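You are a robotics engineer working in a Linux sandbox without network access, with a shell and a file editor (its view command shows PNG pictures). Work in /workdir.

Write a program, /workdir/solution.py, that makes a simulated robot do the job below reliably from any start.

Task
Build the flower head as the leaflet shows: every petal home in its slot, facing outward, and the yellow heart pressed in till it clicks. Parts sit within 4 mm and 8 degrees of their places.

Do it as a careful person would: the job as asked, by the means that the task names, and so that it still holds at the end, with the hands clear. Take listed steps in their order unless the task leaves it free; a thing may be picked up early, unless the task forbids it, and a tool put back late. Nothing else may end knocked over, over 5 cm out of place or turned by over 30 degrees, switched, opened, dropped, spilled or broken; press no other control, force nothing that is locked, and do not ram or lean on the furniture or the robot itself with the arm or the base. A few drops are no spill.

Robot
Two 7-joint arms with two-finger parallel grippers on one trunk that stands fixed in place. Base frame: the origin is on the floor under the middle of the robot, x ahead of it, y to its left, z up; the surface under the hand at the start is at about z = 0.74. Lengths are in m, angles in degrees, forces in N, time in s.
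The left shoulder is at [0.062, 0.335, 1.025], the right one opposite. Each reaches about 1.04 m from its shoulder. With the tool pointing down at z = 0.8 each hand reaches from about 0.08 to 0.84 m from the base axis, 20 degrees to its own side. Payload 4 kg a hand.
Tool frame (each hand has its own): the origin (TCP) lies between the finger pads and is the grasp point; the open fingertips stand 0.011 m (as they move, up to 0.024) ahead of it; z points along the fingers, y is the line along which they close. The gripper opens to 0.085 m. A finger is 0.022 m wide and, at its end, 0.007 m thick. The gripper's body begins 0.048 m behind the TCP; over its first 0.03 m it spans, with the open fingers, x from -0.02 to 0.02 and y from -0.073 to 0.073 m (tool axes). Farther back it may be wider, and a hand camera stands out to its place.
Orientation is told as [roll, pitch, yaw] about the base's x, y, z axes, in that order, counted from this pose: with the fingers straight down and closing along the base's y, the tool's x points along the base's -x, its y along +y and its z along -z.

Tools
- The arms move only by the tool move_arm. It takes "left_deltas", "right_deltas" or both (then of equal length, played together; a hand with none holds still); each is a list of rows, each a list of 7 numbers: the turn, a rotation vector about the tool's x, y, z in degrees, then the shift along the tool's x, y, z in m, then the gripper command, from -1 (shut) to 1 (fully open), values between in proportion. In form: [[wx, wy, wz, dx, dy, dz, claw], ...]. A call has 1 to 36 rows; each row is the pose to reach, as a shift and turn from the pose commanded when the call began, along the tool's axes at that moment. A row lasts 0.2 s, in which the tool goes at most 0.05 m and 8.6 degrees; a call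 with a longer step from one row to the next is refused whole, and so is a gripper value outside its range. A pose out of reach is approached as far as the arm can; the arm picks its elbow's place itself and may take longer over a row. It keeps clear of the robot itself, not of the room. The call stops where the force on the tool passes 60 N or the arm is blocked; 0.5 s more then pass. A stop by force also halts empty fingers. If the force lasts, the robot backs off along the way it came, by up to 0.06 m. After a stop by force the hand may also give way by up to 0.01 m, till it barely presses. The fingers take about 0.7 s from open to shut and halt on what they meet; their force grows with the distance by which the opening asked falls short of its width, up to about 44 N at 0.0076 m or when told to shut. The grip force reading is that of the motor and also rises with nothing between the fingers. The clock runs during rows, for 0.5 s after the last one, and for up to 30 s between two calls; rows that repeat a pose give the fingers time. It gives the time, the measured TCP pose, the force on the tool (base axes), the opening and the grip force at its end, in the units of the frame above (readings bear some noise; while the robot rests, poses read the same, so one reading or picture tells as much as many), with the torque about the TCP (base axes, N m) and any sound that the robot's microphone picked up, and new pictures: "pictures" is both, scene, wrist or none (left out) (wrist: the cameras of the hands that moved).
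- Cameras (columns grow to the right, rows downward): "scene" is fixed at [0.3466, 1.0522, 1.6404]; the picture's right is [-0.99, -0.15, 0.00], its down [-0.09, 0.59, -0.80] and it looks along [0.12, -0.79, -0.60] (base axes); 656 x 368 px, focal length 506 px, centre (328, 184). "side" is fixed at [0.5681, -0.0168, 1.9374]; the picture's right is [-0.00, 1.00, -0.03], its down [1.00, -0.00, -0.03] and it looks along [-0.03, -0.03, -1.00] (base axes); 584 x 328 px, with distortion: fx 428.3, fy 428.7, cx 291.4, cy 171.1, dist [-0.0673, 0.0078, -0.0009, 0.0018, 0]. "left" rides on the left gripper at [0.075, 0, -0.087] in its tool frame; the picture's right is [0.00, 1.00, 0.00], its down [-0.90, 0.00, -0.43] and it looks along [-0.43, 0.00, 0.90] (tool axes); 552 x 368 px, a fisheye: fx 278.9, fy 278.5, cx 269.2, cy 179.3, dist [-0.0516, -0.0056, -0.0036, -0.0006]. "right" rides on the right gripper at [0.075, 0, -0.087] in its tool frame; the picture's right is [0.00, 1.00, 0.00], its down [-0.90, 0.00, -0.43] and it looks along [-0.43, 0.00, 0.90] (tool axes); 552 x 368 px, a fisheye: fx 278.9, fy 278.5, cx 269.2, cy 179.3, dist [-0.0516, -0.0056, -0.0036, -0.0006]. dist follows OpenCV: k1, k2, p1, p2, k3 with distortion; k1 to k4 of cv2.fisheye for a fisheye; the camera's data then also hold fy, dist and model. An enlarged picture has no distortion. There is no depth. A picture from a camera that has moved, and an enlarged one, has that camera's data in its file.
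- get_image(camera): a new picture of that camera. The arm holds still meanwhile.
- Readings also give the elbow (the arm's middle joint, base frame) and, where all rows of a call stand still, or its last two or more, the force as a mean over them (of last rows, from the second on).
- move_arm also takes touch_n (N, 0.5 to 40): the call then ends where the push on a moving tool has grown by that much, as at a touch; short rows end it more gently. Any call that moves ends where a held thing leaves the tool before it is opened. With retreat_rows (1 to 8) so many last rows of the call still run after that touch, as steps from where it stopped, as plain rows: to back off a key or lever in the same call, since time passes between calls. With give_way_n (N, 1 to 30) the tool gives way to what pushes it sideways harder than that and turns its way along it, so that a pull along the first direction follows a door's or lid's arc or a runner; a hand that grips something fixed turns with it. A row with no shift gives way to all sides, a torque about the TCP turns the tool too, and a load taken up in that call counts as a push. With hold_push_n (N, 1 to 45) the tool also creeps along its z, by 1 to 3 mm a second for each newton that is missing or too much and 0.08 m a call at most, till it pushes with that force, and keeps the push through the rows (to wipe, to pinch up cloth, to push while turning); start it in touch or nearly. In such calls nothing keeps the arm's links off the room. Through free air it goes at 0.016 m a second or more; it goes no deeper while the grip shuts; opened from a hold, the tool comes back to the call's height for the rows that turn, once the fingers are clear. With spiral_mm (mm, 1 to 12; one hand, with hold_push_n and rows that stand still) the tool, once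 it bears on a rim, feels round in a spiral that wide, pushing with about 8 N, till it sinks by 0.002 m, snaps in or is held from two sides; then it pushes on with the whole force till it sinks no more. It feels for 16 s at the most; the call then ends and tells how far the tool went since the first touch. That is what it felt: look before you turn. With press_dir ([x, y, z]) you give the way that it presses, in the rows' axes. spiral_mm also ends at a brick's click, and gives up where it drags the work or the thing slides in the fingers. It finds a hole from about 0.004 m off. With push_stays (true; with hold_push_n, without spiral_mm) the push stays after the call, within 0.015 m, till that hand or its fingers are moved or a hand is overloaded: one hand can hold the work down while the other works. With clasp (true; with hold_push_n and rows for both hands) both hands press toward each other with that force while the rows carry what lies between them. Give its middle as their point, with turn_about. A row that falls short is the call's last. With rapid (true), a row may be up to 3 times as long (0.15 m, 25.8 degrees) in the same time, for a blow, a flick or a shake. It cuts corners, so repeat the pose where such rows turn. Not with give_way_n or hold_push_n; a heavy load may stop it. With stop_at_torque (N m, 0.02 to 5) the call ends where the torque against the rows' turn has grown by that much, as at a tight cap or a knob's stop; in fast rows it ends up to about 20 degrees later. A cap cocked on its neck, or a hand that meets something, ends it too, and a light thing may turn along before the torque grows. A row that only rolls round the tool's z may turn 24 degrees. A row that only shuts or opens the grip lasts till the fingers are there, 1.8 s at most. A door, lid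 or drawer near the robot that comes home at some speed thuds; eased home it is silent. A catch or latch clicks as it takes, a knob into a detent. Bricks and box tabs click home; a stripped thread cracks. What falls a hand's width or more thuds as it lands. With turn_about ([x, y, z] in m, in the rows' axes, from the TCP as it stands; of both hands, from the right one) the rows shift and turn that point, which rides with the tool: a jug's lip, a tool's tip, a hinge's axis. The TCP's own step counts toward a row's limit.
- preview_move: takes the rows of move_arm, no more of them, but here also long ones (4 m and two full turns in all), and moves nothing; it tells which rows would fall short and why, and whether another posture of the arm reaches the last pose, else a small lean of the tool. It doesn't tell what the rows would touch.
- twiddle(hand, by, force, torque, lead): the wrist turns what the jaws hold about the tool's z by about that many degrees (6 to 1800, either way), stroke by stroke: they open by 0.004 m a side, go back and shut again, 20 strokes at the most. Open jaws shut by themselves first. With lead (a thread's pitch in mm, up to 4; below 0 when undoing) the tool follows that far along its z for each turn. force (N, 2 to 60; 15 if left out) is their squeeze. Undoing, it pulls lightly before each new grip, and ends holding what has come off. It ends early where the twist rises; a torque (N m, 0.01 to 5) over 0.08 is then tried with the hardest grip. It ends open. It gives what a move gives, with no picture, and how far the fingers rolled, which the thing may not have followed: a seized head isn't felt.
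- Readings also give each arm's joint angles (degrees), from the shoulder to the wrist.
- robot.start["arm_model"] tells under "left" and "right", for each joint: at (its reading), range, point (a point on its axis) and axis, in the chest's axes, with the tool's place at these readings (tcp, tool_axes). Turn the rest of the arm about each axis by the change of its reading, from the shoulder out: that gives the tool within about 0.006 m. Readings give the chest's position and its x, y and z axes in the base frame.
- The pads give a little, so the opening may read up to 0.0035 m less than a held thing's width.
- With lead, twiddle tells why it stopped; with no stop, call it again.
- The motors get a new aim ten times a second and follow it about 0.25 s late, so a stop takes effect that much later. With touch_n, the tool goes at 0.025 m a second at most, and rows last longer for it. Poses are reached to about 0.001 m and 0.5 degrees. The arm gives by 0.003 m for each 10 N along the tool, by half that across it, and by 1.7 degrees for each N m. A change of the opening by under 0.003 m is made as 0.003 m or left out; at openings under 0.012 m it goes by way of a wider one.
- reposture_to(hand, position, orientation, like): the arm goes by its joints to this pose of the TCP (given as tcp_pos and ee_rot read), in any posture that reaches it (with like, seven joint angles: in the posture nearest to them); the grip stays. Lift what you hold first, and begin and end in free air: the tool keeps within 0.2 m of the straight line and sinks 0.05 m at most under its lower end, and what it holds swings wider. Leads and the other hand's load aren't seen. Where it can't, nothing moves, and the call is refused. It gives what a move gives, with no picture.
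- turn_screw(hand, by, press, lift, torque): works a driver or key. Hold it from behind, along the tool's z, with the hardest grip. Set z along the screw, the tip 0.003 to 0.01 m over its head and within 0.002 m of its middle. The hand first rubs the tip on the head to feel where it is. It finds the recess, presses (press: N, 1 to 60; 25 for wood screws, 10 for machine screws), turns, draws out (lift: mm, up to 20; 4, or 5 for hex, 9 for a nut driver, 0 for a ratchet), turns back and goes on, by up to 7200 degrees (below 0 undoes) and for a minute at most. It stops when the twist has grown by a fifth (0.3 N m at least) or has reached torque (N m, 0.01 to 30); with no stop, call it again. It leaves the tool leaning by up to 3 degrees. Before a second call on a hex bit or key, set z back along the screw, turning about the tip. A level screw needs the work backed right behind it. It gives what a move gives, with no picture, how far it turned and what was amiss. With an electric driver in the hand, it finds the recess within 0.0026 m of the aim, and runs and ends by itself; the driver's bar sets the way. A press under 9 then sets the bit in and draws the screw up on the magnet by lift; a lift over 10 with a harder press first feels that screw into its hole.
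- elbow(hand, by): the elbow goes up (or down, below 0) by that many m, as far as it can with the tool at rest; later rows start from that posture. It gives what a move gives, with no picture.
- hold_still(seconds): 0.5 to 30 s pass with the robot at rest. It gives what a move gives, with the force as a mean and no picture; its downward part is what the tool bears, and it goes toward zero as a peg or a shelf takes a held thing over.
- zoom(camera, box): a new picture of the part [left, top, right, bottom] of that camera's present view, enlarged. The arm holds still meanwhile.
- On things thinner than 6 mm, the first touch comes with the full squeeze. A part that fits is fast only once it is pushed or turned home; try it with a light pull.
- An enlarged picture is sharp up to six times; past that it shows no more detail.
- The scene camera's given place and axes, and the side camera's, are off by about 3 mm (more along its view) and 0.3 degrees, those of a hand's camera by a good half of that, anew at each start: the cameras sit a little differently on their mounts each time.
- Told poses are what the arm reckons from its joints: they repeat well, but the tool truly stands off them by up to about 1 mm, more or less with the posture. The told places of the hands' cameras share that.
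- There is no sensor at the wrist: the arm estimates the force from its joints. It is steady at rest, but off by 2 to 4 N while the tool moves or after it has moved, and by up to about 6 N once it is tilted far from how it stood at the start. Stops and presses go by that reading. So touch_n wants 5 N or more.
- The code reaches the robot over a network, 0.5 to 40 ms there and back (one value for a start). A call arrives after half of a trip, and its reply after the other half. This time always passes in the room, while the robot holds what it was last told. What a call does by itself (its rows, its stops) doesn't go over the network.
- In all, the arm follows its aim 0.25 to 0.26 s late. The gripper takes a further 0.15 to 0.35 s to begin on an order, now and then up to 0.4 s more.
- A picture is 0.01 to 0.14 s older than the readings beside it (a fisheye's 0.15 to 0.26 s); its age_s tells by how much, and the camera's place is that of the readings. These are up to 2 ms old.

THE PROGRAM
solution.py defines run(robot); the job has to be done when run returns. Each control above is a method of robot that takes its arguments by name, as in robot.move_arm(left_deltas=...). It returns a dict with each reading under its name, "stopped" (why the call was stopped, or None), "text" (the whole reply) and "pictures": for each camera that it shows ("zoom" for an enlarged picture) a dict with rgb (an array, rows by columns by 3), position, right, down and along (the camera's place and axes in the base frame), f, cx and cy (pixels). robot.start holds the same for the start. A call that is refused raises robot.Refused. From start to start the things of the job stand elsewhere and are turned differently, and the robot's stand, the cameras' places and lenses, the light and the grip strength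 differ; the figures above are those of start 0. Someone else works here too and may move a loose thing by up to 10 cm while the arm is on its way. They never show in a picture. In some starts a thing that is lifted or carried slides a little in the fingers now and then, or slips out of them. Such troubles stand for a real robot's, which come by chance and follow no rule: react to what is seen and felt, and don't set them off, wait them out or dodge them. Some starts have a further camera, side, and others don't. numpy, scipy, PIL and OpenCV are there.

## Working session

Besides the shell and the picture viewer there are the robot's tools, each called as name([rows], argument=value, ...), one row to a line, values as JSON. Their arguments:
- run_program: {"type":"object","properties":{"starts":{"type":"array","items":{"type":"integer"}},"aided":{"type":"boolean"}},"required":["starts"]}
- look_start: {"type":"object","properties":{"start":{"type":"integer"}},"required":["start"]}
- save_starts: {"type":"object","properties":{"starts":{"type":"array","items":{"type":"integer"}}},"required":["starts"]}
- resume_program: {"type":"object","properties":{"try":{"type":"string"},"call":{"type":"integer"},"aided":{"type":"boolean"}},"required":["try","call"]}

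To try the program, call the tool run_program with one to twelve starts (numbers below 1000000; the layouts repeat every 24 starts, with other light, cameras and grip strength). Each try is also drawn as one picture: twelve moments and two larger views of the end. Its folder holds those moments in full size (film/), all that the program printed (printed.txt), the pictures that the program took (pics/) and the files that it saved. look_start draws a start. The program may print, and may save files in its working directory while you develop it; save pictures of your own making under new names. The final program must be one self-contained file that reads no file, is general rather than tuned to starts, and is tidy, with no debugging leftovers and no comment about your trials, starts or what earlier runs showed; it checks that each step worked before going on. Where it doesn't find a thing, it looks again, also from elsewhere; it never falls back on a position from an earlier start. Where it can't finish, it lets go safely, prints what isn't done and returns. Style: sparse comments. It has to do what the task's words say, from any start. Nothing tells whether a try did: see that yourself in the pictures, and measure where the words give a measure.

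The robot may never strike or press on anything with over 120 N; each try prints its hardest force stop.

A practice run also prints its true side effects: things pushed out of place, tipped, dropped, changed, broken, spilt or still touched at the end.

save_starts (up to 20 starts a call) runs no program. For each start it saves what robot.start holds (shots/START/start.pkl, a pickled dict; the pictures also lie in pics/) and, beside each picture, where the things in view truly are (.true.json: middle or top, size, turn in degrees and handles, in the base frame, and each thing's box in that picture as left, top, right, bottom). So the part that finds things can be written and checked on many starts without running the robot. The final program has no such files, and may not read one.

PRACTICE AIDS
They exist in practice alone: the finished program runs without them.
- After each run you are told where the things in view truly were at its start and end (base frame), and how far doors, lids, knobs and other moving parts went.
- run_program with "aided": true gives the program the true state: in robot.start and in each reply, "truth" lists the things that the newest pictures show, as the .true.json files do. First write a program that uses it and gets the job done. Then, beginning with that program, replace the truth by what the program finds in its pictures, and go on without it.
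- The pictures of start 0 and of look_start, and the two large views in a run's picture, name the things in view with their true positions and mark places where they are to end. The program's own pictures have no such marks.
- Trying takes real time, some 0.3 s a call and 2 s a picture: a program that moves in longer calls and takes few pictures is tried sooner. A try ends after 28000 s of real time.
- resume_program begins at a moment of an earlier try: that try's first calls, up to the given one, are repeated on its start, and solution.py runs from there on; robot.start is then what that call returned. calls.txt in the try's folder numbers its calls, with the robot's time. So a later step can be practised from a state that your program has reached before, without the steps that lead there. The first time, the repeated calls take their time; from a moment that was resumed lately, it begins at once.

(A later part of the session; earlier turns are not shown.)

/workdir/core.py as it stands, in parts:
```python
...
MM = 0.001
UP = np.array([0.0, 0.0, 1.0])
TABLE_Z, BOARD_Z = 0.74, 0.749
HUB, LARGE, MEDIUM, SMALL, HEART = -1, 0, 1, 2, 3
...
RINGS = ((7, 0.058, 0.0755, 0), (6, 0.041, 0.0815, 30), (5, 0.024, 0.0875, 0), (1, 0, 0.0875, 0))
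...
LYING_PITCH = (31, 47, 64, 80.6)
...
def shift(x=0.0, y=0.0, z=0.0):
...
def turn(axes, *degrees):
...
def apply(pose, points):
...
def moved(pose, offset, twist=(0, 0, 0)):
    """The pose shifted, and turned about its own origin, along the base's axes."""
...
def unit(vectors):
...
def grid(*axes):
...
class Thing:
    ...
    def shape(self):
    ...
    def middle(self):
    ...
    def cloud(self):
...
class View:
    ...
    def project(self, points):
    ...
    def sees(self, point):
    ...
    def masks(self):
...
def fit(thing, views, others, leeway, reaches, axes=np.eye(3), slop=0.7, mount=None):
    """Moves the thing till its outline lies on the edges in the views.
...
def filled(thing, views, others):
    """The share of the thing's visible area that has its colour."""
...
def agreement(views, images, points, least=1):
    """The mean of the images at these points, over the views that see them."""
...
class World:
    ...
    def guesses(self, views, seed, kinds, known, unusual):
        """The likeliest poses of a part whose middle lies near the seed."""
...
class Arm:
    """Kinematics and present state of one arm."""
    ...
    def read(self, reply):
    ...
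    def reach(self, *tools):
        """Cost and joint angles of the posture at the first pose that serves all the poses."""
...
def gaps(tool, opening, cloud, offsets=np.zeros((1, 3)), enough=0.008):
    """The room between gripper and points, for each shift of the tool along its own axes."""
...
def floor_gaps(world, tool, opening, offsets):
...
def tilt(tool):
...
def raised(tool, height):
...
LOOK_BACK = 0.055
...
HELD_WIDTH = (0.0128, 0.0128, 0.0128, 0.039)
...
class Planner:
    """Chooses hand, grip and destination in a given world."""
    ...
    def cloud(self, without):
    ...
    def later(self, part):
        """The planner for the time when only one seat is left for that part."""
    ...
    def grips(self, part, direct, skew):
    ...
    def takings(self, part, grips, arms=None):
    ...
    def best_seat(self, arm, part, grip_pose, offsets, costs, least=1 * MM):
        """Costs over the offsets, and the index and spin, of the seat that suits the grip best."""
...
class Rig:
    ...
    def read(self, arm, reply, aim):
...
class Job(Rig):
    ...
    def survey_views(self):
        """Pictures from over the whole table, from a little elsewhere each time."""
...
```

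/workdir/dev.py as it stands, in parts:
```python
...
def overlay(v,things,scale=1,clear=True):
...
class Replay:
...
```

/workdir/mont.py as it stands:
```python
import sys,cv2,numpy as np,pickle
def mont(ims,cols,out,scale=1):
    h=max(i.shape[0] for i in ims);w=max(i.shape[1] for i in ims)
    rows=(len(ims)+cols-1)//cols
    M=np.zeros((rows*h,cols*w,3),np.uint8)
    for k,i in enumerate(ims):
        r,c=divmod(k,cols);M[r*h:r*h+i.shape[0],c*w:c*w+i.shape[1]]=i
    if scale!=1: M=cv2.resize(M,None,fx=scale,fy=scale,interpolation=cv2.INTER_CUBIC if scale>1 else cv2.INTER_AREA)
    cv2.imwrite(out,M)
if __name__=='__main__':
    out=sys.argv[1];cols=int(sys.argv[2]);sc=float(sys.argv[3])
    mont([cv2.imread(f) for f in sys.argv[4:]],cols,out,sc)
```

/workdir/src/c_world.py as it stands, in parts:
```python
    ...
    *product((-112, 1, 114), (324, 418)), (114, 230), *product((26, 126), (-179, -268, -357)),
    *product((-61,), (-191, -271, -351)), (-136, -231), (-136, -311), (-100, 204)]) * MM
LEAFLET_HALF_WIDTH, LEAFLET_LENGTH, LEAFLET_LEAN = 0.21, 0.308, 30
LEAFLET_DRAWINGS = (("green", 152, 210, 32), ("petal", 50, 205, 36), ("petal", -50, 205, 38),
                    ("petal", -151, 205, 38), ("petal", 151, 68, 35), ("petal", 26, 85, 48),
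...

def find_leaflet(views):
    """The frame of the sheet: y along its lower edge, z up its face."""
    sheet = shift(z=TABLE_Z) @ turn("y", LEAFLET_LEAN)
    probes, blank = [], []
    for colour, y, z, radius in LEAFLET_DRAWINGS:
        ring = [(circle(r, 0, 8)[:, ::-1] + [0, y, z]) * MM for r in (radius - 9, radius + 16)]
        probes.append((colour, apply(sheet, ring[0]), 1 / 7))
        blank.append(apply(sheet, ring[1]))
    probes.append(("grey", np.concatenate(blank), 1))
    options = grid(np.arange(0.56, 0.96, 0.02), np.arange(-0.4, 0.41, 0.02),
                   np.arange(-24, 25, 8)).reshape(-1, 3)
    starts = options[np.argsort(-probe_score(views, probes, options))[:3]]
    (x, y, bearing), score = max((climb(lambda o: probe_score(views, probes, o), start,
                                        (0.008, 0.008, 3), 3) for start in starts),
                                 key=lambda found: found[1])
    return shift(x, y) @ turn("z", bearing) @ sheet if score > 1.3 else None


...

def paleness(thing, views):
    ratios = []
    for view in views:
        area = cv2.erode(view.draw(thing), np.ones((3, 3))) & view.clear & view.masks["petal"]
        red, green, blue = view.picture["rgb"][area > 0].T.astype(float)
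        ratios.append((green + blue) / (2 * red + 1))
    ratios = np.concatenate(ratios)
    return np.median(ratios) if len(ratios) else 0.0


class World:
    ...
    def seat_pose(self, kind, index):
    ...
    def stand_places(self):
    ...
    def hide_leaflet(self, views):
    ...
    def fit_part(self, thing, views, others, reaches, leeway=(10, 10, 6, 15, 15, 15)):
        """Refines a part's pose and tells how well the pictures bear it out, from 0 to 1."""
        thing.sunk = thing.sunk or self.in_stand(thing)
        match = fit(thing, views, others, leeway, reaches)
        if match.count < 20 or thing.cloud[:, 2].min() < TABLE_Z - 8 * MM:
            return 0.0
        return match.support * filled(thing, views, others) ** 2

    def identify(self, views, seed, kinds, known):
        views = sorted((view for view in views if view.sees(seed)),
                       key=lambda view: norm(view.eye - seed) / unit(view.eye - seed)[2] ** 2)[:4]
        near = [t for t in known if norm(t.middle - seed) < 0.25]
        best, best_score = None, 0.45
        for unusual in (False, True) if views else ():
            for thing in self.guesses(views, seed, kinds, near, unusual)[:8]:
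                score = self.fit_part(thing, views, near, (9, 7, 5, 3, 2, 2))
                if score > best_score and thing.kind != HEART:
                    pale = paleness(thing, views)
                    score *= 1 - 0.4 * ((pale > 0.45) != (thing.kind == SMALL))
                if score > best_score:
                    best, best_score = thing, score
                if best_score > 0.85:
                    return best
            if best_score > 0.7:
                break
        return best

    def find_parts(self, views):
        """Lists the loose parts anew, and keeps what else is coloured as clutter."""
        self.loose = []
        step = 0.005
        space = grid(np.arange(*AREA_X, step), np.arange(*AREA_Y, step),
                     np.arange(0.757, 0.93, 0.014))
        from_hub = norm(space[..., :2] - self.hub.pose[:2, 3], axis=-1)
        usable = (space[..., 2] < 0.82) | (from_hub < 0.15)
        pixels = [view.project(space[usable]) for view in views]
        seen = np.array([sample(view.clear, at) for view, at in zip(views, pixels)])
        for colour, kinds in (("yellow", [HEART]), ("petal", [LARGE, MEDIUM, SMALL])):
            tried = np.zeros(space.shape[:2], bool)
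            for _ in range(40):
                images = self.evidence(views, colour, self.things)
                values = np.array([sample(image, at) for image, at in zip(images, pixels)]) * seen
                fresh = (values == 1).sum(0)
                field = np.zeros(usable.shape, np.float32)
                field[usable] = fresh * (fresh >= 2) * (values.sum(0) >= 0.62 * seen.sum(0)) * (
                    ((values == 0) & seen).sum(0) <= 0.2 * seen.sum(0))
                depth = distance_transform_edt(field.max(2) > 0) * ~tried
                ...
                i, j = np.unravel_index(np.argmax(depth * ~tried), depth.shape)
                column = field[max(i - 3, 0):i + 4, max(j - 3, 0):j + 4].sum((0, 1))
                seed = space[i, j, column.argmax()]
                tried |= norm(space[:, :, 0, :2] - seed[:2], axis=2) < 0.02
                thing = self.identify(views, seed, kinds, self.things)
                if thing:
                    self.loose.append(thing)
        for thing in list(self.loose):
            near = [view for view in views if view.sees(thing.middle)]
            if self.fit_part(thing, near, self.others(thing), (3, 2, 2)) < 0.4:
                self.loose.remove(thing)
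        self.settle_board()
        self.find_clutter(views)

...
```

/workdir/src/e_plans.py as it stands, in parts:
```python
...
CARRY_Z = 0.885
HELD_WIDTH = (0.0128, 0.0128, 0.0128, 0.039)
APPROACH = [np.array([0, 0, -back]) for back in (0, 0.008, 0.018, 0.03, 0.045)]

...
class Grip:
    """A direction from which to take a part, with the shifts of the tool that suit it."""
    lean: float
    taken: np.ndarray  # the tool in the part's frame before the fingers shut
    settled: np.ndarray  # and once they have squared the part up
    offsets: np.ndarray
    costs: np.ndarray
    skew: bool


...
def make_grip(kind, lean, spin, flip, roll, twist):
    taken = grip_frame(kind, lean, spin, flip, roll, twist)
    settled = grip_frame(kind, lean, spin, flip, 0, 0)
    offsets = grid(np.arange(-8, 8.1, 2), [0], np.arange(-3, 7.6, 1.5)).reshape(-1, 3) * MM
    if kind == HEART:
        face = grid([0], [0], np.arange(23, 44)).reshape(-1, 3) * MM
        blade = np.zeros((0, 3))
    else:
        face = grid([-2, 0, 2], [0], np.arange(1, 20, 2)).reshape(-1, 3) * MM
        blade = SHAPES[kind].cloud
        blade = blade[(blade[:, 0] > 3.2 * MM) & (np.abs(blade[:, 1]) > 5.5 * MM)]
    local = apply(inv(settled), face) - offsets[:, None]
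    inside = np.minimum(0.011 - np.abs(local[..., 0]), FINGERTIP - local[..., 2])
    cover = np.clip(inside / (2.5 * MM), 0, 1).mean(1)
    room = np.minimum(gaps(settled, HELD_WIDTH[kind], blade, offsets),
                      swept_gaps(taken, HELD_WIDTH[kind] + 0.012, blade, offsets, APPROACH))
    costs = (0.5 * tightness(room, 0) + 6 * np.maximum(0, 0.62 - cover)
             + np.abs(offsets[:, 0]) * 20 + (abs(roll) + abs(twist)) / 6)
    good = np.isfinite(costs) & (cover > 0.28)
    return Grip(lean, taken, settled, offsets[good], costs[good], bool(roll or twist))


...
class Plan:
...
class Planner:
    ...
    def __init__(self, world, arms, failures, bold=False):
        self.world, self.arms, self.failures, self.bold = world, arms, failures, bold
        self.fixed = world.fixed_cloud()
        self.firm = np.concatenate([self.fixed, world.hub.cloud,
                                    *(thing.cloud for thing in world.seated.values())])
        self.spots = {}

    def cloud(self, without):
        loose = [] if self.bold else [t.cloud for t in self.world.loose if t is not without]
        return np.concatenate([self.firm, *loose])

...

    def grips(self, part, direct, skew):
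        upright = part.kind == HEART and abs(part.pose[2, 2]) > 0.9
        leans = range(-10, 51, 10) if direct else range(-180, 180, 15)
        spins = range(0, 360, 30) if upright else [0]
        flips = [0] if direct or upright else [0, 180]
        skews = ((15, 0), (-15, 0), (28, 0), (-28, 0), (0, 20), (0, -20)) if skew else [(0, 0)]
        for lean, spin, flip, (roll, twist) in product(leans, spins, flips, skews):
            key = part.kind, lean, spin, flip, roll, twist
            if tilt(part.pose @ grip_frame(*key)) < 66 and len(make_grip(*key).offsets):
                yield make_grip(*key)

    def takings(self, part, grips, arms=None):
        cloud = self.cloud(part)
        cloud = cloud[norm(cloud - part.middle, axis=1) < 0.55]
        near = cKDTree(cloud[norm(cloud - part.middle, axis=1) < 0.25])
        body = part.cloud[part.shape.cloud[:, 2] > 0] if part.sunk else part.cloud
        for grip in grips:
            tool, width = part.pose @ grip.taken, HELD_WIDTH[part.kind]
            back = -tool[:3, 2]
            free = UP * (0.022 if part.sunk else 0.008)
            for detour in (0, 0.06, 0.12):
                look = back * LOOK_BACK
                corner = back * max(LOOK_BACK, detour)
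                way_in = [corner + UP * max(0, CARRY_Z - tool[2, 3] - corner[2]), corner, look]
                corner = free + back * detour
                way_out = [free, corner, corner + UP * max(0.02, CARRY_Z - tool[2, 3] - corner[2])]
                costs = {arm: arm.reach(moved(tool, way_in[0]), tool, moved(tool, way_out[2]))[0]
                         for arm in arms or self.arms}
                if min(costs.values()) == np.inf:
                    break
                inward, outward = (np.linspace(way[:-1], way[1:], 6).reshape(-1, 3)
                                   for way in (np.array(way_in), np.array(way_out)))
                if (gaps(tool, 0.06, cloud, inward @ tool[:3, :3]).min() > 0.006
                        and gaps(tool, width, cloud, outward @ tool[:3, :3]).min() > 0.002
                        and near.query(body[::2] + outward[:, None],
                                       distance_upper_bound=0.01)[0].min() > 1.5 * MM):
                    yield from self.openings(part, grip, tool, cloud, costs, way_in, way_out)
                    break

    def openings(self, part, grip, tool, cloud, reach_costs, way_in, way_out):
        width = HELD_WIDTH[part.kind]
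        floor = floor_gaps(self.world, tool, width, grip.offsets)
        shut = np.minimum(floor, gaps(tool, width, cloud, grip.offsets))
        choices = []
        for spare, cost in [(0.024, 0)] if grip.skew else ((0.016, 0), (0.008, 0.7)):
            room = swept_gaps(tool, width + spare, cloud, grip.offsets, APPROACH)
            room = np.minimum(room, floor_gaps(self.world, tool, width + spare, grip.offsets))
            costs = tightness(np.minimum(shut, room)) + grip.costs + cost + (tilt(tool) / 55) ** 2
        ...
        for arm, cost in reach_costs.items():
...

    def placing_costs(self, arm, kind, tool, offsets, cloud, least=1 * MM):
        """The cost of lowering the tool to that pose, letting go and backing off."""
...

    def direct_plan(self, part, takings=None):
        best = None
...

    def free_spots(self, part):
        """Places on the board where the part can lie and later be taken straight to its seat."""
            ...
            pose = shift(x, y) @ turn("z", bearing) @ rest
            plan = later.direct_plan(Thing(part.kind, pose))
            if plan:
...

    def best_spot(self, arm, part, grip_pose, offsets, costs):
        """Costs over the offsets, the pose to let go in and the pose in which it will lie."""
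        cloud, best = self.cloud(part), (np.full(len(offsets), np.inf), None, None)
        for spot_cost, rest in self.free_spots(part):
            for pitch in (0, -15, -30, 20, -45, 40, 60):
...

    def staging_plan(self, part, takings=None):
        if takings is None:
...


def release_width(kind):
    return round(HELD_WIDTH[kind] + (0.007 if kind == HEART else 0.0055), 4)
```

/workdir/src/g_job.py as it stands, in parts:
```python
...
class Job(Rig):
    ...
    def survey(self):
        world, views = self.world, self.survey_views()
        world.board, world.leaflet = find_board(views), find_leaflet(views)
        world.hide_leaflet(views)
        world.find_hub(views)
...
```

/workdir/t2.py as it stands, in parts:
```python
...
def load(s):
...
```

```bash
cd /workdir && python3 - <<'E'
p='src/c_world.py';s=open(p).read()
s=s.replace('''def find_leaflet(views):
    """The frame of the sheet: y along its lower edge, z up its face."""''','''def find_leaflet(views, board):
    """The frame of the sheet behind the board: y along its lower edge, z up its face."""''')
s=s.replace('''    options = grid(np.arange(0.56, 0.96, 0.02), np.arange(-0.4, 0.41, 0.02),
                   np.arange(-24, 25, 8)).reshape(-1, 3)
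''','''    options = grid(board[0, 3] + np.arange(0.17, 0.35, 0.015),
                   board[1, 3] + np.arange(-0.24, 0.25, 0.02), np.arange(-24, 25, 6)).reshape(-1, 3)
''')
s=s.replace("if score > 1.3 else None","if score > 1.1 else None")
s=s.replace('''    *product((-61,), (-191, -271, -351)), (-136, -231), (-136, -311), (-100, 204)]) * MM
''','''    *product((-61,), (-191, -271, -351)), (-136, -231), (-136, -311), (-100, 204)]) * MM
STAND_KINDS = np.repeat((LARGE, MEDIUM, SMALL, HEART), [ring[0] for ring in RINGS]).tolist()
''')
s=s.replace('''        self.loose = []
        step = 0.005
''','''        self.loose = []
        for kind, place in zip(STAND_KINDS, self.stand_places()):
            pose = moved(self.board @ turn("ZY", -90, 2.5), place - self.board[:3, 3])
            thing = Thing(kind, pose, True)
            near = best_views(views, thing.middle)
            if near and filled(thing, near, self.things) > 0.6 and self.fit_part(
                    thing, near, self.things, (5, 3, 2, 2), (4, 4, 2, 3, 3, 3)) > 0.6:
                self.loose.append(thing)
        step = 0.005
''')
s=s.replace('''        views = sorted((view for view in views if view.sees(seed)),
                       key=lambda view: norm(view.eye - seed) / unit(view.eye - seed)[2] ** 2)[:4]
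''','''        views = best_views(views, seed)[:4]
''')
s=s.replace('''def paleness(''','''def best_views(views, point):
    """The views that see the point, near and steep ones first."""
    return sorted((view for view in views if view.sees(point)),
                  key=lambda view: norm(view.eye - point) / unit(view.eye - point)[2] ** 2)[:7]


def paleness(''')
s=s.replace("usable = (space[..., 2] < 0.82)","usable = (space[..., 2] < 0.835)")
s=s.replace('''            near = [view for view in views if view.sees(thing.middle)]
            if self.fit_part(thing, near''','''            near = best_views(views, thing.middle)
            if self.fit_part(thing, near''')
open(p,'w').write(s)
p='src/g_job.py';s=open(p).read()
s=s.replace("find_leaflet(views)","None").replace("        world.hide_leaflet(views)","        world.leaflet = find_leaflet(views, world.board)\n        world.hide_leaflet(views)")
open(p,'w').write(s)
E
python3 t7.py 0 3 4 > v/o1.txt 2>&1 & python3 t7.py 7 8 10 > v/o2.txt 2>&1; wait; cat v/o1.txt v/o2.txt
```

```text
0 hub [ 0.573 -0.05   0.749] -180 [0.575, -0.05, 0.792] 0.0 leaf [0.782 0.01 ] 22 refused 0
   heart 0 8 0.68 pale 0.0 [0.569 0.113 0.768] [-59.  78. -35.] 
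  counts [7, 6, 5, 1] clutter 846
3 hub [ 0.594 -0.001  0.749] 44 [0.594, 0.0, 0.792] 224.0 leaf False 32 refused 0
  counts [7, 6, 5, 1] clutter 1967
4 hub [ 0.468 -0.061  0.748] 139 [0.466, -0.062, 0.792] -41.0 leaf [ 0.822 -0.073] 28 refused 0
   heart 0 10 0.65 pale 0.0 [0.574 0.069 0.767] [147.  78. -34.] 
  counts [7, 6, 5, 1] clutter 307
7 hub [0.583 0.031 0.749] -61 [0.584, 0.031, 0.792] 119.0 leaf [0.765 0.019] 24 refused 0
  counts [7, 6, 4, 1] clutter 822
8 hub [ 0.523 -0.005  0.749] -105 [0.522, -0.005, 0.792] 75.0 leaf [0.81  0.124] 30 refused 0
  counts [7, 6, 5, 1] clutter 822
10 hub [0.629 0.051 0.749] -180 [0.63, 0.05, 0.792] 0.0 leaf [0.821 0.039] 30 refused 0
  counts [7, 6, 4, 1] clutter 888
```

```bash
cd /workdir && cat > t9.py <<'E'
from dev import *
s=int(sys.argv[1]);st,w=pickle.load(open(f'v/world{s}.pkl','rb'));arms=[Arm(h,st) for h in('left','right')]
P=Planner(w,arms,[])
for t in w.loose:
    if (t.kind==int(sys.argv[2]) and (not t.sunk or t.kind==3)):
        print(t.kind,t.pose[:3,3],Rotation.from_matrix(t.pose[:3,:3]).as_euler('ZYX',degrees=True),t.cloud[:,2].min())
        if t.kind==HEART and abs(t.pose[2,2])<0.9:
            z=t.pose[:3,2];y=unit(np.cross(UP,z));t.pose[:3,:3]=np.c_[np.cross(y,z),y,z]
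        L=P.later(t);L.world.loose=[t]
        G=list(L.grips(t,True,False));print([(g.lean,len(g.offsets)) for g in G][:12])
        for k in list(L.takings(t,G))[:12]:
            c=L.best_seat(k.arm,t,k.grip.settled,k.grip.offsets,k.costs*0)
            print('  ',k.arm.name,k.grip.lean,round(tilt(k.tool)),k.costs.min().round(1),c[0].min().round(1),(c[0]+k.costs).min().round(1))
E
python3 t9.py 0 0; python3 t9.py 0 3; python3 t9.py 2 3
```

```text
0 [0.721 0.391 0.753] [-88.059  24.742  -2.361] 0.7373279911890387
[(-10, 39), (0, 35), (10, 46), (20, 37), (30, 44), (40, 48), (50, 49)]
3 [0.552 0.12  0.765] [-59.001  78.124 -34.916] 0.7510544039597606
[(20, 71), (30, 70), (40, 69), (50, 69)]
3 [0.362 0.202 0.766] [11.881 -1.552 -6.537] 0.7514495880538022
[(-10, 72), (-10, 72), (-10, 72), (-10, 72), (-10, 72), (-10, 72), (-10, 72), (-10, 72), (-10, 72), (-10, 72), (-10, 72), (-10, 72)]
   left 40 45 0.7 inf inf
   left 50 55 1.0 inf inf
   left 50 57 2.6 inf inf/workdir/t9.py:12: RuntimeWarning: invalid value encountered in multiply
  c=L.best_seat(k.arm,t,k.grip.settled,k.grip.offsets,k.costs*0)
```

```bash
cd /workdir && cat >> t9.py <<'E'
        for g in G[:8]:
            tool=t.pose@g.taken;width=HELD_WIDTH[t.kind];cloud=L.cloud(t);back=-tool[:3,2]
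            print('   lean',g.lean,'tilt',round(tilt(tool)),[a.reach(tool)[0] for a in arms],'in',gaps(tool,0.06,cloud,np.array([[0,0,-LOOK_BACK]])),'floor',floor_gaps(w,tool,width+0.008,g.offsets).max().round(4),'shut',gaps(tool,width,cloud,g.offsets).max().round(4),'place',L.best_seat(arms[0],t,g.settled,g.offsets,g.costs)[0].min())
E
python3 t9.py 0 0; python3 t9.py 0 3; python3 t9.py 5 3
```

```text
0 [0.721 0.391 0.753] [-88.059  24.742  -2.361] 0.7373279911890387
[(-10, 39), (0, 35), (10, 46), (20, 37), (30, 44), (40, 48), (50, 49)]
   lean -10 tilt 35 [np.float64(0.004465770326638924), inf] in [0.008] floor 0.0112 shut 0.008 place 0.8293691509372731
   lean 0 tilt 25 [np.float64(0.0013195679866853287), inf] in [0.008] floor 0.0117 shut 0.008 place 0.8802878226816908
   lean 10 tilt 15 [np.float64(0.0001855139343156476), inf] in [0.008] floor 0.0126 shut 0.008 place 1.5774725107555854
   lean 20 tilt 5 [np.float64(2.33455812826829e-06), inf] in [0.008] floor 0.0124 shut 0.008 place 4.711226012549377
   lean 30 tilt 6 [np.float64(1.366487439382341e-05), inf] in [0.008] floor 0.014 shut 0.008 place inf
   lean 40 tilt 15 [np.float64(0.0002642699825021282), inf] in [0.008] floor 0.0158 shut 0.008 place inf
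   lean 50 tilt 25 [np.float64(0.0014954971615810967), inf] in [0.008] floor 0.0169 shut 0.008 place inf
3 [0.552 0.12  0.765] [-59.001  78.124 -34.916] 0.7510544039597606
[(20, 71), (30, 70), (40, 69), (50, 69)]
   lean 20 tilt 60 [inf, inf] in [-0.037] floor 0.0181 shut -0.0131 place 0.3652373286835763
   lean 30 tilt 50 [inf, inf] in [-0.007] floor 0.0177 shut -0.0041 place 0.9980106769879454
   lean 40 tilt 40 [inf, inf] in [-0.007] floor 0.0174 shut -0.0084 place inf
   lean 50 tilt 30 [inf, inf] in [-0.006] floor 0.0182 shut -0.0131 place inf
3 [0.301 0.173 0.764] [-56.203  79.741 -27.333] 0.7498250827674479
[(20, 71), (30, 70), (40, 69), (50, 69)]
   lean 20 tilt 61 [np.float64(1.006515783789893), np.float64(0.02512469570216207)] in [-0.041] floor 0.0169 shut -0.0393 place 0.3649241760360087
   lean 30 tilt 51 [np.float64(0.20138315522824077), np.float64(0.020534883510780113)] in [-0.025] floor 0.0164 shut -0.033 place 0.9992931623670426
   lean 40 tilt 41 [np.float64(0.19949976165492203), np.float64(0.018556579018282802)] in [-0.021] floor 0.0162 shut -0.0212 place inf
   lean 50 tilt 31 [np.float64(0.12635494155423382), np.float64(0.01821960044640787)] in [-0.008] floor 0.0169 shut -0.0091 place inf
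```

```bash
cd /workdir && python3 - <<'E'
p='src/c_world.py';s=open(p).read()
s=s.replace('''        match = fit(thing, views, others, leeway, reaches)
        if match.count < 20''','''        match = fit(thing, views, others, leeway, reaches)
        if thing.kind == HEART:
            x, y, z = thing.pose[:3, 2]
            thing.pose = shift(*thing.pose[:3, 3]) @ turn(
                "ZY", *np.degrees([np.arctan2(y, x), np.arccos(np.clip(z, -1, 1))]))
        if match.count < 20''')
open(p,'w').write(s)
p='src/e_plans.py';s=open(p).read()
s=s.replace('''        self.firm = np.concatenate([self.fixed, world.hub.cloud,
                                    *(thing.cloud for thing in world.seated.values())])
''','''        self.flower = np.concatenate([t.cloud for t in (world.hub, *world.seated.values())])
''')
s=s.replace("return np.concatenate([self.firm, *loose])","return np.concatenate([self.fixed, self.flower, *loose])")
s=s.replace('''        near = cKDTree(cloud[norm(cloud - part.middle, axis=1) < 0.25])
        body = part.cloud[part.shape.cloud[:, 2] > 0] if part.sunk else part.cloud
''','''        neighbours = [t.cloud for t in self.world.loose
                      if t is not part and norm(t.middle - part.middle) < 0.2]
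        trees = cKDTree(self.flower), cKDTree(np.concatenate([np.zeros((1, 3)), *neighbours]))
        body = (part.cloud[part.shape.cloud[:, 2] > 0] if part.sunk else part.cloud)[::2]
''')
s=s.replace('''                if (gaps(tool, 0.06, cloud, inward @ tool[:3, :3]).min() > 0.006
                        and gaps(tool, width, cloud, outward @ tool[:3, :3]).min() > 0.002
                        and near.query(body[::2] + outward[:, None],
                                       distance_upper_bound=0.01)[0].min() > 1.5 * MM):
                    yield from self.openings(part, grip, tool, cloud, costs, way_in, way_out)
                    break
''','''                if (gaps(tool, 0.06, cloud, inward @ tool[:3, :3]).min() < 0.006
                        or gaps(tool, width, cloud, outward @ tool[:3, :3]).min() < 0.002):
                    continue
                caught, covered = (tree.query(body + outward[:, None], distance_upper_bound=0.002)
                                   [0].min() < np.inf for tree in trees)
                if not caught:
                    costs = {arm: cost + 2.5 * covered for arm, cost in costs.items()}
                    yield from self.openings(part, grip, tool, cloud, costs, way_in, way_out)
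                    break
''')
a=s.index("    def staging_plan(");b=s.index("def release_width")
s=s[:a]+'''    def staging_plan(self, part):
        best = None
        for skew in (False, True):
            takings = sorted(self.takings(part, self.grips(part, False, skew)),
                             key=lambda taking: taking.costs.min())
            for n, taking in enumerate(takings[:14]):
                if best and n > 3:
                    break
                taking.costs = self.best_spot(taking.arm, part, taking.grip.settled,
                                              taking.grip.offsets, taking.costs)[0]
                if taking.costs.min() < (best.cost if best else np.inf):
                    best = Plan(taking.costs.min(), taking, False)
            if best:
                break
        return best

    def clearing_plan(self, kind):
        """Moves a later part away from where the flower's spread would shut it in."""
        for part in self.world.loose:
            reach = norm(part.cloud[:, :2] - self.world.hub.pose[:2, 3], axis=1).min()
            if part.kind > kind == LARGE and reach < 0.19:
                plan = self.later(part).direct_plan(part)
                plan = None if plan and plan.cost < GOOD_COST else self.staging_plan(part)
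                if plan:
                    return plan
        return None

    def next_plan(self, kind):
        parts = sorted((t for t in self.world.loose if t.kind == kind), key=lambda t: t.sunk)
        plans = [self.clearing_plan(kind)]
        if plans[0]:
            return plans[0]
        for part in parts:
            plans.append(self.direct_plan(part))
            if plans[-1] and plans[-1].cost < EASY_COST:
                return plans[-1]
        if not any(plan and plan.cost < GOOD_COST for plan in plans):
            plans += [self.staging_plan(part) for part in parts]
        return min(filter(None, plans), key=lambda plan: plan.cost, default=None)


'''+s[b:]
s=s.replace("HELD_WIDTH = (","EASY_COST, GOOD_COST = 4, 7\nHELD_WIDTH = (")
open(p,'w').write(s)
E
cat > t5.py <<'E'
from dev import *
def sim(s,verbose=False):
    st,w=pickle.load(open(f'v/world{s}.pkl','rb'));arms=[Arm(h,st) for h in('left','right')];out=[];t0=time.time()
    for t in w.loose:
        if t.kind==HEART:
            x,y,z=t.pose[:3,2];t.pose=shift(*t.pose[:3,3])@turn('ZY',*np.degrees([np.arctan2(y,x),np.arccos(z)]))
    for step in range(40):
        if not w.loose: break
        kind=min(t.kind for t in w.loose);P=Planner(w,arms,[]);p=P.next_plan(kind)
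        if not p:
            t=[t for t in w.loose if t.kind==kind][0];out.append(f'STUCK{kind}{t.pose[:3,3]}');pickle.dump((st,w),open(f'v/stuck{s}.pkl','wb'));w.loose.remove(t);continue
        k=p.taking;g=k.grip;t=k.part
        if p.direct:
            c,i,spin=P.best_seat(k.arm,t,g.settled,g.offsets,k.costs);w.loose.remove(t);w.seated[kind,i]=Thing(kind,w.seat_pose(kind,i),True)
            if not t.sunk or p.cost>3: out.append(f"{'LMSH'[t.kind]}{k.arm.name[0]}{g.lean}/{round(tilt(k.tool))}:{p.cost:.1f}")
        else:
            c,pose,rest=P.best_spot(k.arm,t,g.settled,g.offsets,k.costs);out.append(f"[{'LMSH'[t.kind]}{k.arm.name[0]}{g.lean}/{round(tilt(k.tool))}{'skew'*g.skew}{'pre'*(t.kind>kind)}:{p.cost:.1f}]");t.pose=rest;t.sunk=False
    print(s,round(time.time()-t0),' '.join(out),flush=True)
if __name__=='__main__':
  for s in map(int,sys.argv[1:]): sim(s)
E
python3 t5.py 0 1 2 3 4 5 > v/o1.txt 2>&1 & python3 t5.py 6 7 8 9 10 11 > v/o2.txt 2>&1; wait; cat v/o1.txt v/o2.txt
```

```text
0 30 [Hl75/5pre:1.9] [Sr60/5pre:3.6] Ll0/25:1.4 Sr10/54:1.6 Sr30/37:4.6 [Sl45/23:4.7] Sr10/54:3.0 [Sr45/8:7.6] Sl10/54:3.5 Hl20/61:1.7
1 41 [Hl90/10pre:2.0] [Sl60/2pre:4.6] [Sl75/7pre:4.6] Ll0/33:1.3 [Mr45/15skew:5.4] Ml0/47:2.3 Sr20/42:2.8 Sr10/54:2.4 Sr10/54:3.0 Sr10/58:3.4 [Sl60/8:3.2] Sl10/54:3.0 Hr20/61:1.7
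2 36 [Hl-15/8pre:5.4] Ll40/6:2.3 Mr10/31:2.9 Sr10/44:1.3 Sl10/53:2.1 Sl20/48:5.5 Sr20/49:6.1 [Sr90/17:4.2] Sl10/54:3.0 Hl30/51:2.1
3 58 [Hl75/5pre:2.2] [Sr60/2pre:3.4] [Sr60/7pre:4.5] Ll0/20:1.0 Ll10/21:2.6 [Ll0/14skew:6.3] Ll0/31:1.4 [Ll0/14skew:6.5] Ll10/21:1.8 Mr0/47:2.4 [Mr0/15skew:10.0] Mr0/47:2.3 [Mr0/15skew:7.7] Mr0/47:2.3 STUCK1[ 0.785 -0.229  0.765] Sr10/31:1.7 Sr10/54:2.0 Sr10/54:2.9 [Sr75/7:3.6] Sr10/54:3.0 Hl30/51:1.9
4 47 [Hl75/5pre:1.9] [Sr45/17pre:4.4] Ll0/12:1.0 [Ll45/19skew:4.9] Lr0/31:1.4 Sr10/54:1.8 Sl20/48:2.9 Sr30/32:7.5 [Sr60/9skew:10.5] Sr10/54:3.0 Sr0/64:5.6 Hr20/61:1.8
5 29 [Hl75/6pre:2.4] [Sr60/5pre:4.8] Ll10/21:1.9 Sr10/54:2.3 Sr10/57:2.2 Sl10/7:5.3 Sr10/42:4.5 Hr20/61:2.0
6 33 [Hr90/8pre:2.1] Ll40/7:2.4 [Mr30/17:6.0] Ml10/37:3.0 Sr10/57:2.3 Sr20/48:3.0 [Sr45/16skew:8.4] Sr10/54:2.9 Hl20/61:1.8
7 36 [Sr45/8pre:9.3] Lr-10/38:1.7 Sr10/54:1.6 Sr10/58:2.1 [Sr75/28:5.5] Sl10/54:2.9 [Sr45/19skew:11.2] Sl20/44:3.5 Hl20/60:1.7
8 55 [Mr15/13pre:4.1] [Sl15/11pre:6.8] Mr0/47:2.3 [Mr75/29:8.1] Ml0/47:2.4 Sl10/54:1.7 Sl0/3:5.2 [Sr60/8:8.7] Sl10/54:3.1 STUCK2[ 0.44  -0.288  0.753] Hr20/59:3.5
9 45 [Hl60/25skewpre:6.5] [Sr60/2pre:3.2] [Sl60/2pre:3.5] [Sr60/8pre:4.7] Ll40/9:2.8 [Mr45/8:3.9] Ml0/47:2.4 Sl10/54:1.7 Sr10/54:2.0 Sr10/57:3.6 Sr10/54:3.0 [Sr60/8:3.2] Sl10/54:3.0 Hr20/61:1.6
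10 33 [Sr75/26pre:6.1] [Sl60/2pre:4.6] [Mr0/2:6.8] Ml0/47:2.9 Mr10/8:3.7 Mr10/8:3.7 Sl10/54:2.0 Sl10/54:2.0 Sr10/52:3.3 STUCK2[ 0.412 -0.221  0.744] [Hl75/4:1.9] Hr30/51:1.7
11 37 [Sl60/2pre:3.7] [Sr60/2pre:3.1] Ll0/39:1.5 Mr-10/13:3.4 Sl10/54:1.8 Sr10/54:2.0 Sr10/57:3.2 Sr10/48:6.6 [Sr60/32:5.3] Sr10/54:2.9 Hl20/61:1.7
```

```bash
cd /workdir && cat > t10.py <<'E'
from dev import *
ims=[]
for s,p in((8,(0.44,-0.29,0.76)),(10,(0.412,-0.24,0.76)),(7,(0.42,-0.25,0.76)),(4,(0.47,-0.3,0.76))):
    R=Replay(f'009_start{s}');J=Job(R);vs=J.survey_views();st,w=pickle.load(open(f'v/world{s}.pkl','rb'))
    for v in best_views(vs,np.array(p))[:2]:
        u=np.clip(v.project(np.array(p)).astype(int),(80,60),(552-80,368-60))*4
        ims.append(overlay(v,w.things,4,False)[u[1]-240:u[1]+240,u[0]-320:u[0]+320])
    print(s,[(t.pose[:3,3],Rotation.from_matrix(t.pose[:3,:3]).as_euler('ZXY',degrees=True).round()) for t in w.loose if t.kind==2])
mont(ims,4,'v/a.png',0.7)
E
python3 t10.py
```

```text
8 [(array([ 0.545, -0.135,  0.765]), array([-89.,   1.,   4.])), (array([ 0.544, -0.214,  0.766]), array([-89.,   0.,   4.])), (array([ 0.469, -0.174,  0.765]), array([-90.,   0.,   3.])), (array([ 0.512, -0.391,  0.751]), array([147.,  -8.,  57.])), (array([ 0.44 , -0.288,  0.753]), array([130.,  -0., -91.]))]
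10 [(array([ 0.543, -0.11 ,  0.759]), array([-138.,   22.,   61.])), (array([0.608, 0.184, 0.758]), array([45.,  0., 62.])), (array([ 0.472, -0.021,  0.758]), array([-76.,   0.,  62.])), (array([ 0.412, -0.221,  0.744]), array([ 85.,  -1., -90.]))]
7 [(array([ 0.497, -0.167,  0.762]), array([-4., -0., 53.])), (array([ 0.488, -0.291,  0.761]), array([164.,   8.,  63.])), (array([ 0.477, -0.407,  0.758]), array([-87.,   0.,  68.])), (array([ 0.412, -0.155,  0.759]), array([-126.,   27.,   67.]))]
4 [(array([ 0.622, -0.169,  0.758]), array([64.,  0., 62.])), (array([ 0.471, -0.454,  0.757]), array([145.,   1.,  68.])), (array([ 0.539, -0.264,  0.758]), array([-26.,  -1.,  62.])), (array([ 0.44 , -0.268,  0.759]), array([-62.,  27.,  61.])), (array([ 0.425, -0.356,  0.75 ]), array([91., 22., 55.]))]
```

View /workdir/v/a.png

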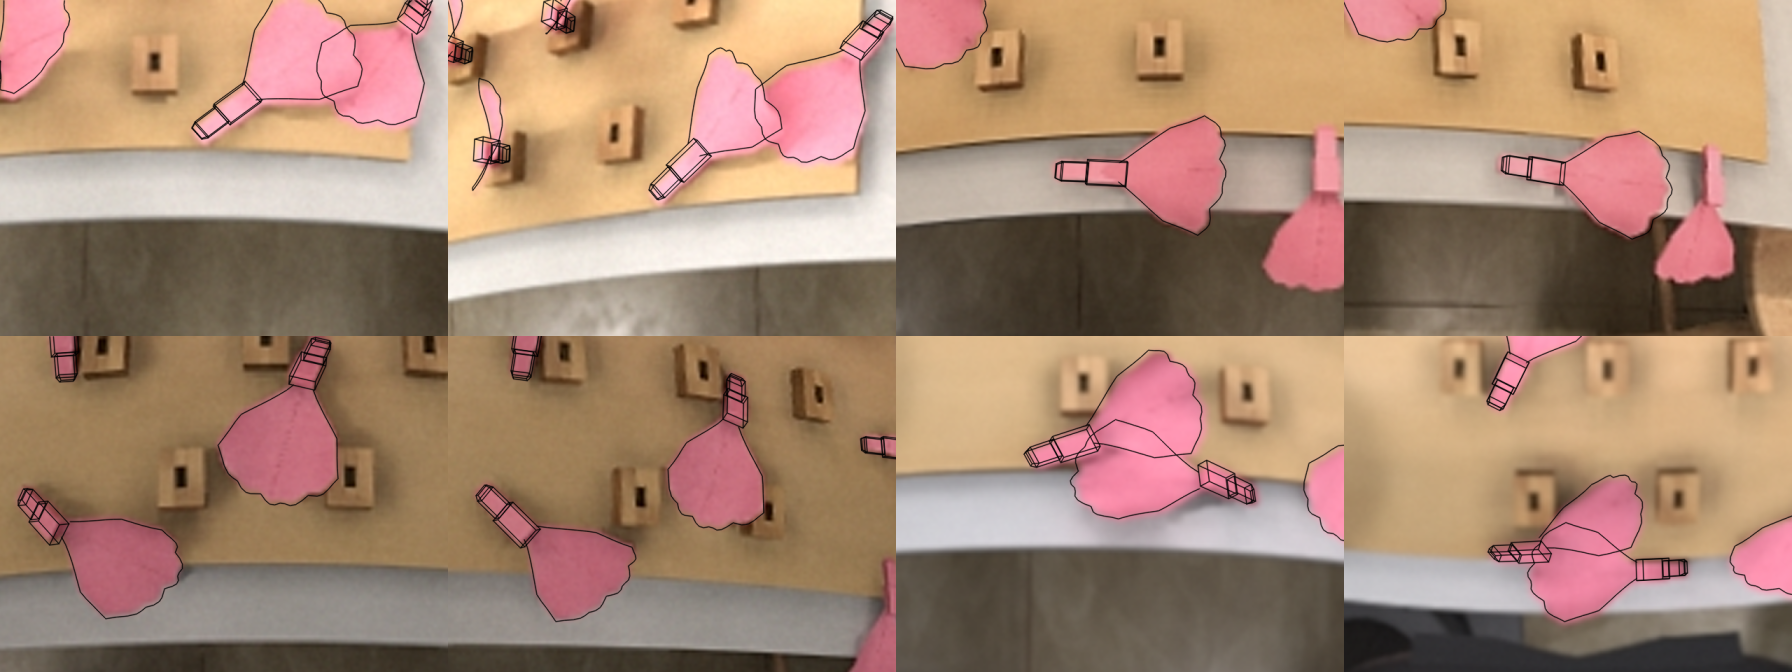

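```bash
cd /workdir && cat > t11.py <<'E'
from dev import *
for s,p in((10,(0.375,-0.325,0.75)),(7,(0.34,-0.38,0.75))):
    R=Replay(f'009_start{s}');J=Job(R);vs=J.survey_views();st,w=pickle.load(open(f'v/world{s}.pkl','rb'));w.hide_leaflet(vs)
    space=grid(np.arange(p[0]-.06,p[0]+.06,.005),np.arange(p[1]-.08,p[1]+.08,.005),np.arange(0.715,0.8,0.007))
    a=agreement(vs,[v.masks['petal'] for v in vs],space,2)
    print([(round(space[0,0,k,2],3),int((a[...,k]>0.8).sum())) for k in range(space.shape[2])])
    seed=space[a>0.8].mean(0);print(seed,len(best_views(vs,seed)))
    near=best_views(vs,seed)[:4]
    for t in w.guesses(near,seed,[0,1,2],w.things,False)[:5]:
        sc=w.fit_part(t,near,w.things,(9,7,5,3,2,2));print(t.kind,round(sc,2),t.pose[:3,3],Rotation.from_matrix(t.pose[:3,:3]).as_euler('ZXY',degrees=True).round(),t.cloud[:,2].min().round(4))
E
python3 t11.py
```

```text
[(np.float64(0.715), 61), (np.float64(0.722), 91), (np.float64(0.729), 113), (np.float64(0.736), 136), (np.float64(0.743), 145), (np.float64(0.75), 147), (np.float64(0.757), 131), (np.float64(0.764), 108), (np.float64(0.771), 80), (np.float64(0.778), 67), (np.float64(0.785), 53), (np.float64(0.792), 34), (np.float64(0.799), 24)]
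[ 0.394 -0.302  0.75 ] 4
2 0.0 [ 0.425 -0.34   0.753] [177.  -4.  80.] 0.7208
2 0.0 [ 0.423 -0.34   0.753] [178.  -2.  82.] 0.718
2 0.0 [ 0.421 -0.34   0.754] [180.   1.  85.] 0.715
2 0.0 [ 0.356 -0.383  0.742] [ 67. -13.  75.] 0.7172
2 0.0 [ 0.367 -0.338  0.76 ] [20. -7. 80.] 0.7286
[(np.float64(0.715), 22), (np.float64(0.722), 35), (np.float64(0.729), 50), (np.float64(0.736), 66), (np.float64(0.743), 79), (np.float64(0.75), 95), (np.float64(0.757), 97), (np.float64(0.764), 80), (np.float64(0.771), 53), (np.float64(0.778), 27), (np.float64(0.785), 13), (np.float64(0.792), 5), (np.float64(0.799), 0)]
[ 0.344 -0.418  0.75 ] 6
2 0.0 [ 0.391 -0.415  0.759] [-178.    1.   76.] 0.7314
2 0.0 [ 0.391 -0.415  0.76 ] [-178.    1.   76.] 0.732
2 0.0 [ 0.391 -0.415  0.759] [-178.    1.   76.] 0.7314
1 0.0 [ 0.396 -0.414  0.755] [-169.    6.   59.] 0.7271
2 0.0 [ 0.321 -0.46   0.751] [ 64. -13.  71.] 0.731
```

```bash
cd /workdir && python3 - <<'E'
p='src/c_world.py';s=open(p).read()
s=s.replace("if match.count < 20 or thing.cloud[:, 2].min() < TABLE_Z - 8 * MM:","if match.count < 20 or min(thing.pose[2, 3], thing.middle[2] + 0.01) < TABLE_Z - 3 * MM:")
open(p,'w').write(s)
p='src/e_plans.py';s=open(p).read()
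s=s.replace("    skew: bool\n","    skew: float\n")
s=s.replace("costs[good], bool(roll or twist))","costs[good], abs(roll) + abs(twist))")
s=s.replace("APPROACH = [","""SKEWS = (((0, 0),), ((4, 0), (-4, 0), (8, 0), (-8, 0)),  # roll and twist of the tool, in tiers
         ((15, 0), (-15, 0), (28, 0), (-28, 0), (0, 20), (0, -20)))
RELEASES = ((0, 0), (-15, 0), (-30, 0), (20, 0), (-45, 0), (40, 0), (60, 0),  # pitch and roll
            (20, 60), (20, -60), (26, 118), (26, -118))
APPROACH = [""")
s=s.replace("    def grips(self, part, direct, skew):","    def grips(self, part, direct, skews):")
s=s.replace('''        skews = ((15, 0), (-15, 0), (28, 0), (-28, 0), (0, 20), (0, -20)) if skew else [(0, 0)]
''','')
s=s.replace("    def takings(self, part, grips, arms=None):","    def takings(self, part, grips):")
s=s.replace("for arm in arms or self.arms}","for arm in self.arms}")
s=s.replace("if grip.skew else ((0.016, 0)","if grip.skew > 10 else ((0.016, 0)")
a=s.index("    def direct_plan(");b=s.index("    def free_spots")
s=s[:a]+'''    def direct_plan(self, part, tiers=3):
        def bound(taking):
            return taking.costs.min() + (taking.grip.lean / 35) ** 2

        best = None
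        for skews in SKEWS[:min(tiers, 3 - part.sunk)]:
            for taking in sorted(self.takings(part, self.grips(part, True, skews)), key=bound):
                if best and bound(taking) > best.cost - 0.2:
                    break
                taking.costs = self.best_seat(taking.arm, part, taking.grip.settled,
                                              taking.grip.offsets, taking.costs)[0]
                if taking.costs.min() < (best.cost if best else np.inf):
                    best = Plan(taking.costs.min(), taking, True)
            if best and best.cost < EASY_COST:
                break
        return best

'''+s[b:]
s=s.replace("plan = later.direct_plan(Thing(part.kind, pose))","plan = later.direct_plan(Thing(part.kind, pose), 1)")
a=s.index("        for spot_cost, rest in self.free_spots(part):");b=s.index("    def staging_plan")
s=s[:a]+'''        for (pitch, roll), (spot_cost, rest) in product(RELEASES, self.free_spots(part)):
            extra = spot_cost + abs(pitch) / 15 + abs(roll) / 20
            if costs.min() + extra >= best[0].min() or LYING_PITCH[part.kind] + pitch < 10:
                continue
            pivot = shift(*(part.shape.middle if pitch > 0 else (0, 0, -0.015)))
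            pose = rest @ pivot @ turn("YZ", pitch, roll) @ inv(pivot)
            drop = BOARD_Z + MM - apply(pose, part.shape.cloud)[:, 2].min()
            floor = floor_gaps(self.world, pose @ grip_pose, release_width(part.kind), offsets)
            pose = raised(pose, np.clip(4 * MM - floor[costs.argmin()], drop, drop + 0.015))
            total = costs + extra + self.placing_costs(arm, part.kind, pose @ grip_pose, offsets,
                                                       cloud)
            if total.min() < best[0].min():
                best = total, pose, rest
        return best

'''+s[b:]
s=s.replace('''        for skew in (False, True):
            takings = sorted(self.takings(part, self.grips(part, False, skew)),
                             key=lambda taking: taking.costs.min())
            for n, taking in enumerate(takings[:14]):''','''        for skews in SKEWS[:3 - part.sunk]:
            takings = sorted(self.takings(part, self.grips(part, False, skews)),
                             key=lambda taking: taking.costs.min())
            for n, taking in enumerate(takings[:14]):''')
s=s.replace('''            if best:
                break
        return best

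    def clearing''','''            if best and best.cost < 2 * GOOD_COST:
                break
        return best

    def clearing''')
s=s.replace("plan = self.later(part).direct_plan(part)\n","plan = self.later(part).direct_plan(part, 2)\n")
open(p,'w').write(s)
p='t5.py';s=open(p).read()
s=s.replace("{round(tilt(k.tool))}:{p.cost","{round(tilt(k.tool))}{'s%d'%g.skew*(g.skew>0)}:{p.cost").replace("{'skew'*g.skew}","{'s%d'%g.skew*(g.skew>0)}")
open(p,'w').write(s)
E
(python3 t7.py 7 10; python3 t5.py 3 7 10) > v/o1.txt 2>&1 & python3 t5.py 8 4 6 9 1 > v/o2.txt 2>&1; wait; cat v/o1.txt v/o2.txt
```

```text
7 hub [0.583 0.031 0.749] -61 [0.584, 0.031, 0.792] 119.0 leaf [0.765 0.019] 21 refused 0
  counts [7, 6, 5, 1] clutter 799
10 hub [0.629 0.051 0.749] -180 [0.63, 0.05, 0.792] 0.0 leaf [0.821 0.039] 26 refused 0
  counts [7, 6, 5, 1] clutter 883
3 44 [Hl75/5pre:2.2] [Sr60/2pre:3.4] Ll0/20:1.0 Ll10/21:2.6 Ll10/8s4:3.2 Mr0/47:2.4 Mr0/8s8:3.1 STUCK1[ 0.785 -0.229  0.765] Sr10/31:1.7 Sr10/54:2.0 Sl20/48s8:5.2 [Sr75/7:3.6] Sr10/54:3.0 Hl30/51:1.9
7 65 [Sr45/8pre:9.3] Lr-10/38:1.7 Sr10/54:1.6 Sr10/58:2.1 [Sr75/1:3.6] Sl10/54:2.9 [Sr75/28:5.5] Sl10/54:2.9 Sl10/52s15:8.5 Hl20/59:1.7
10 41 [Sr75/26pre:6.1] [Sl60/2pre:4.6] Mr10/9s4:4.4 Mr10/8:3.7 Mr10/8:3.7 Sl10/54:2.0 Sl10/54:2.0 Sr10/52:3.3 [Sr90/5:5.3] Sr20/44s4:4.2 STUCK2[ 0.412 -0.221  0.744] [Hl75/4:1.9] Hr30/51:1.9
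Traceback (most recent call last):
  File "/workdir/t5.py", line 1, in <module>
    from dev import *
  File "/workdir/dev.py", line 11, in <module>
    DOWNP=turn('y',180)
          ^^^^
NameError: name 'turn' is not defined
```

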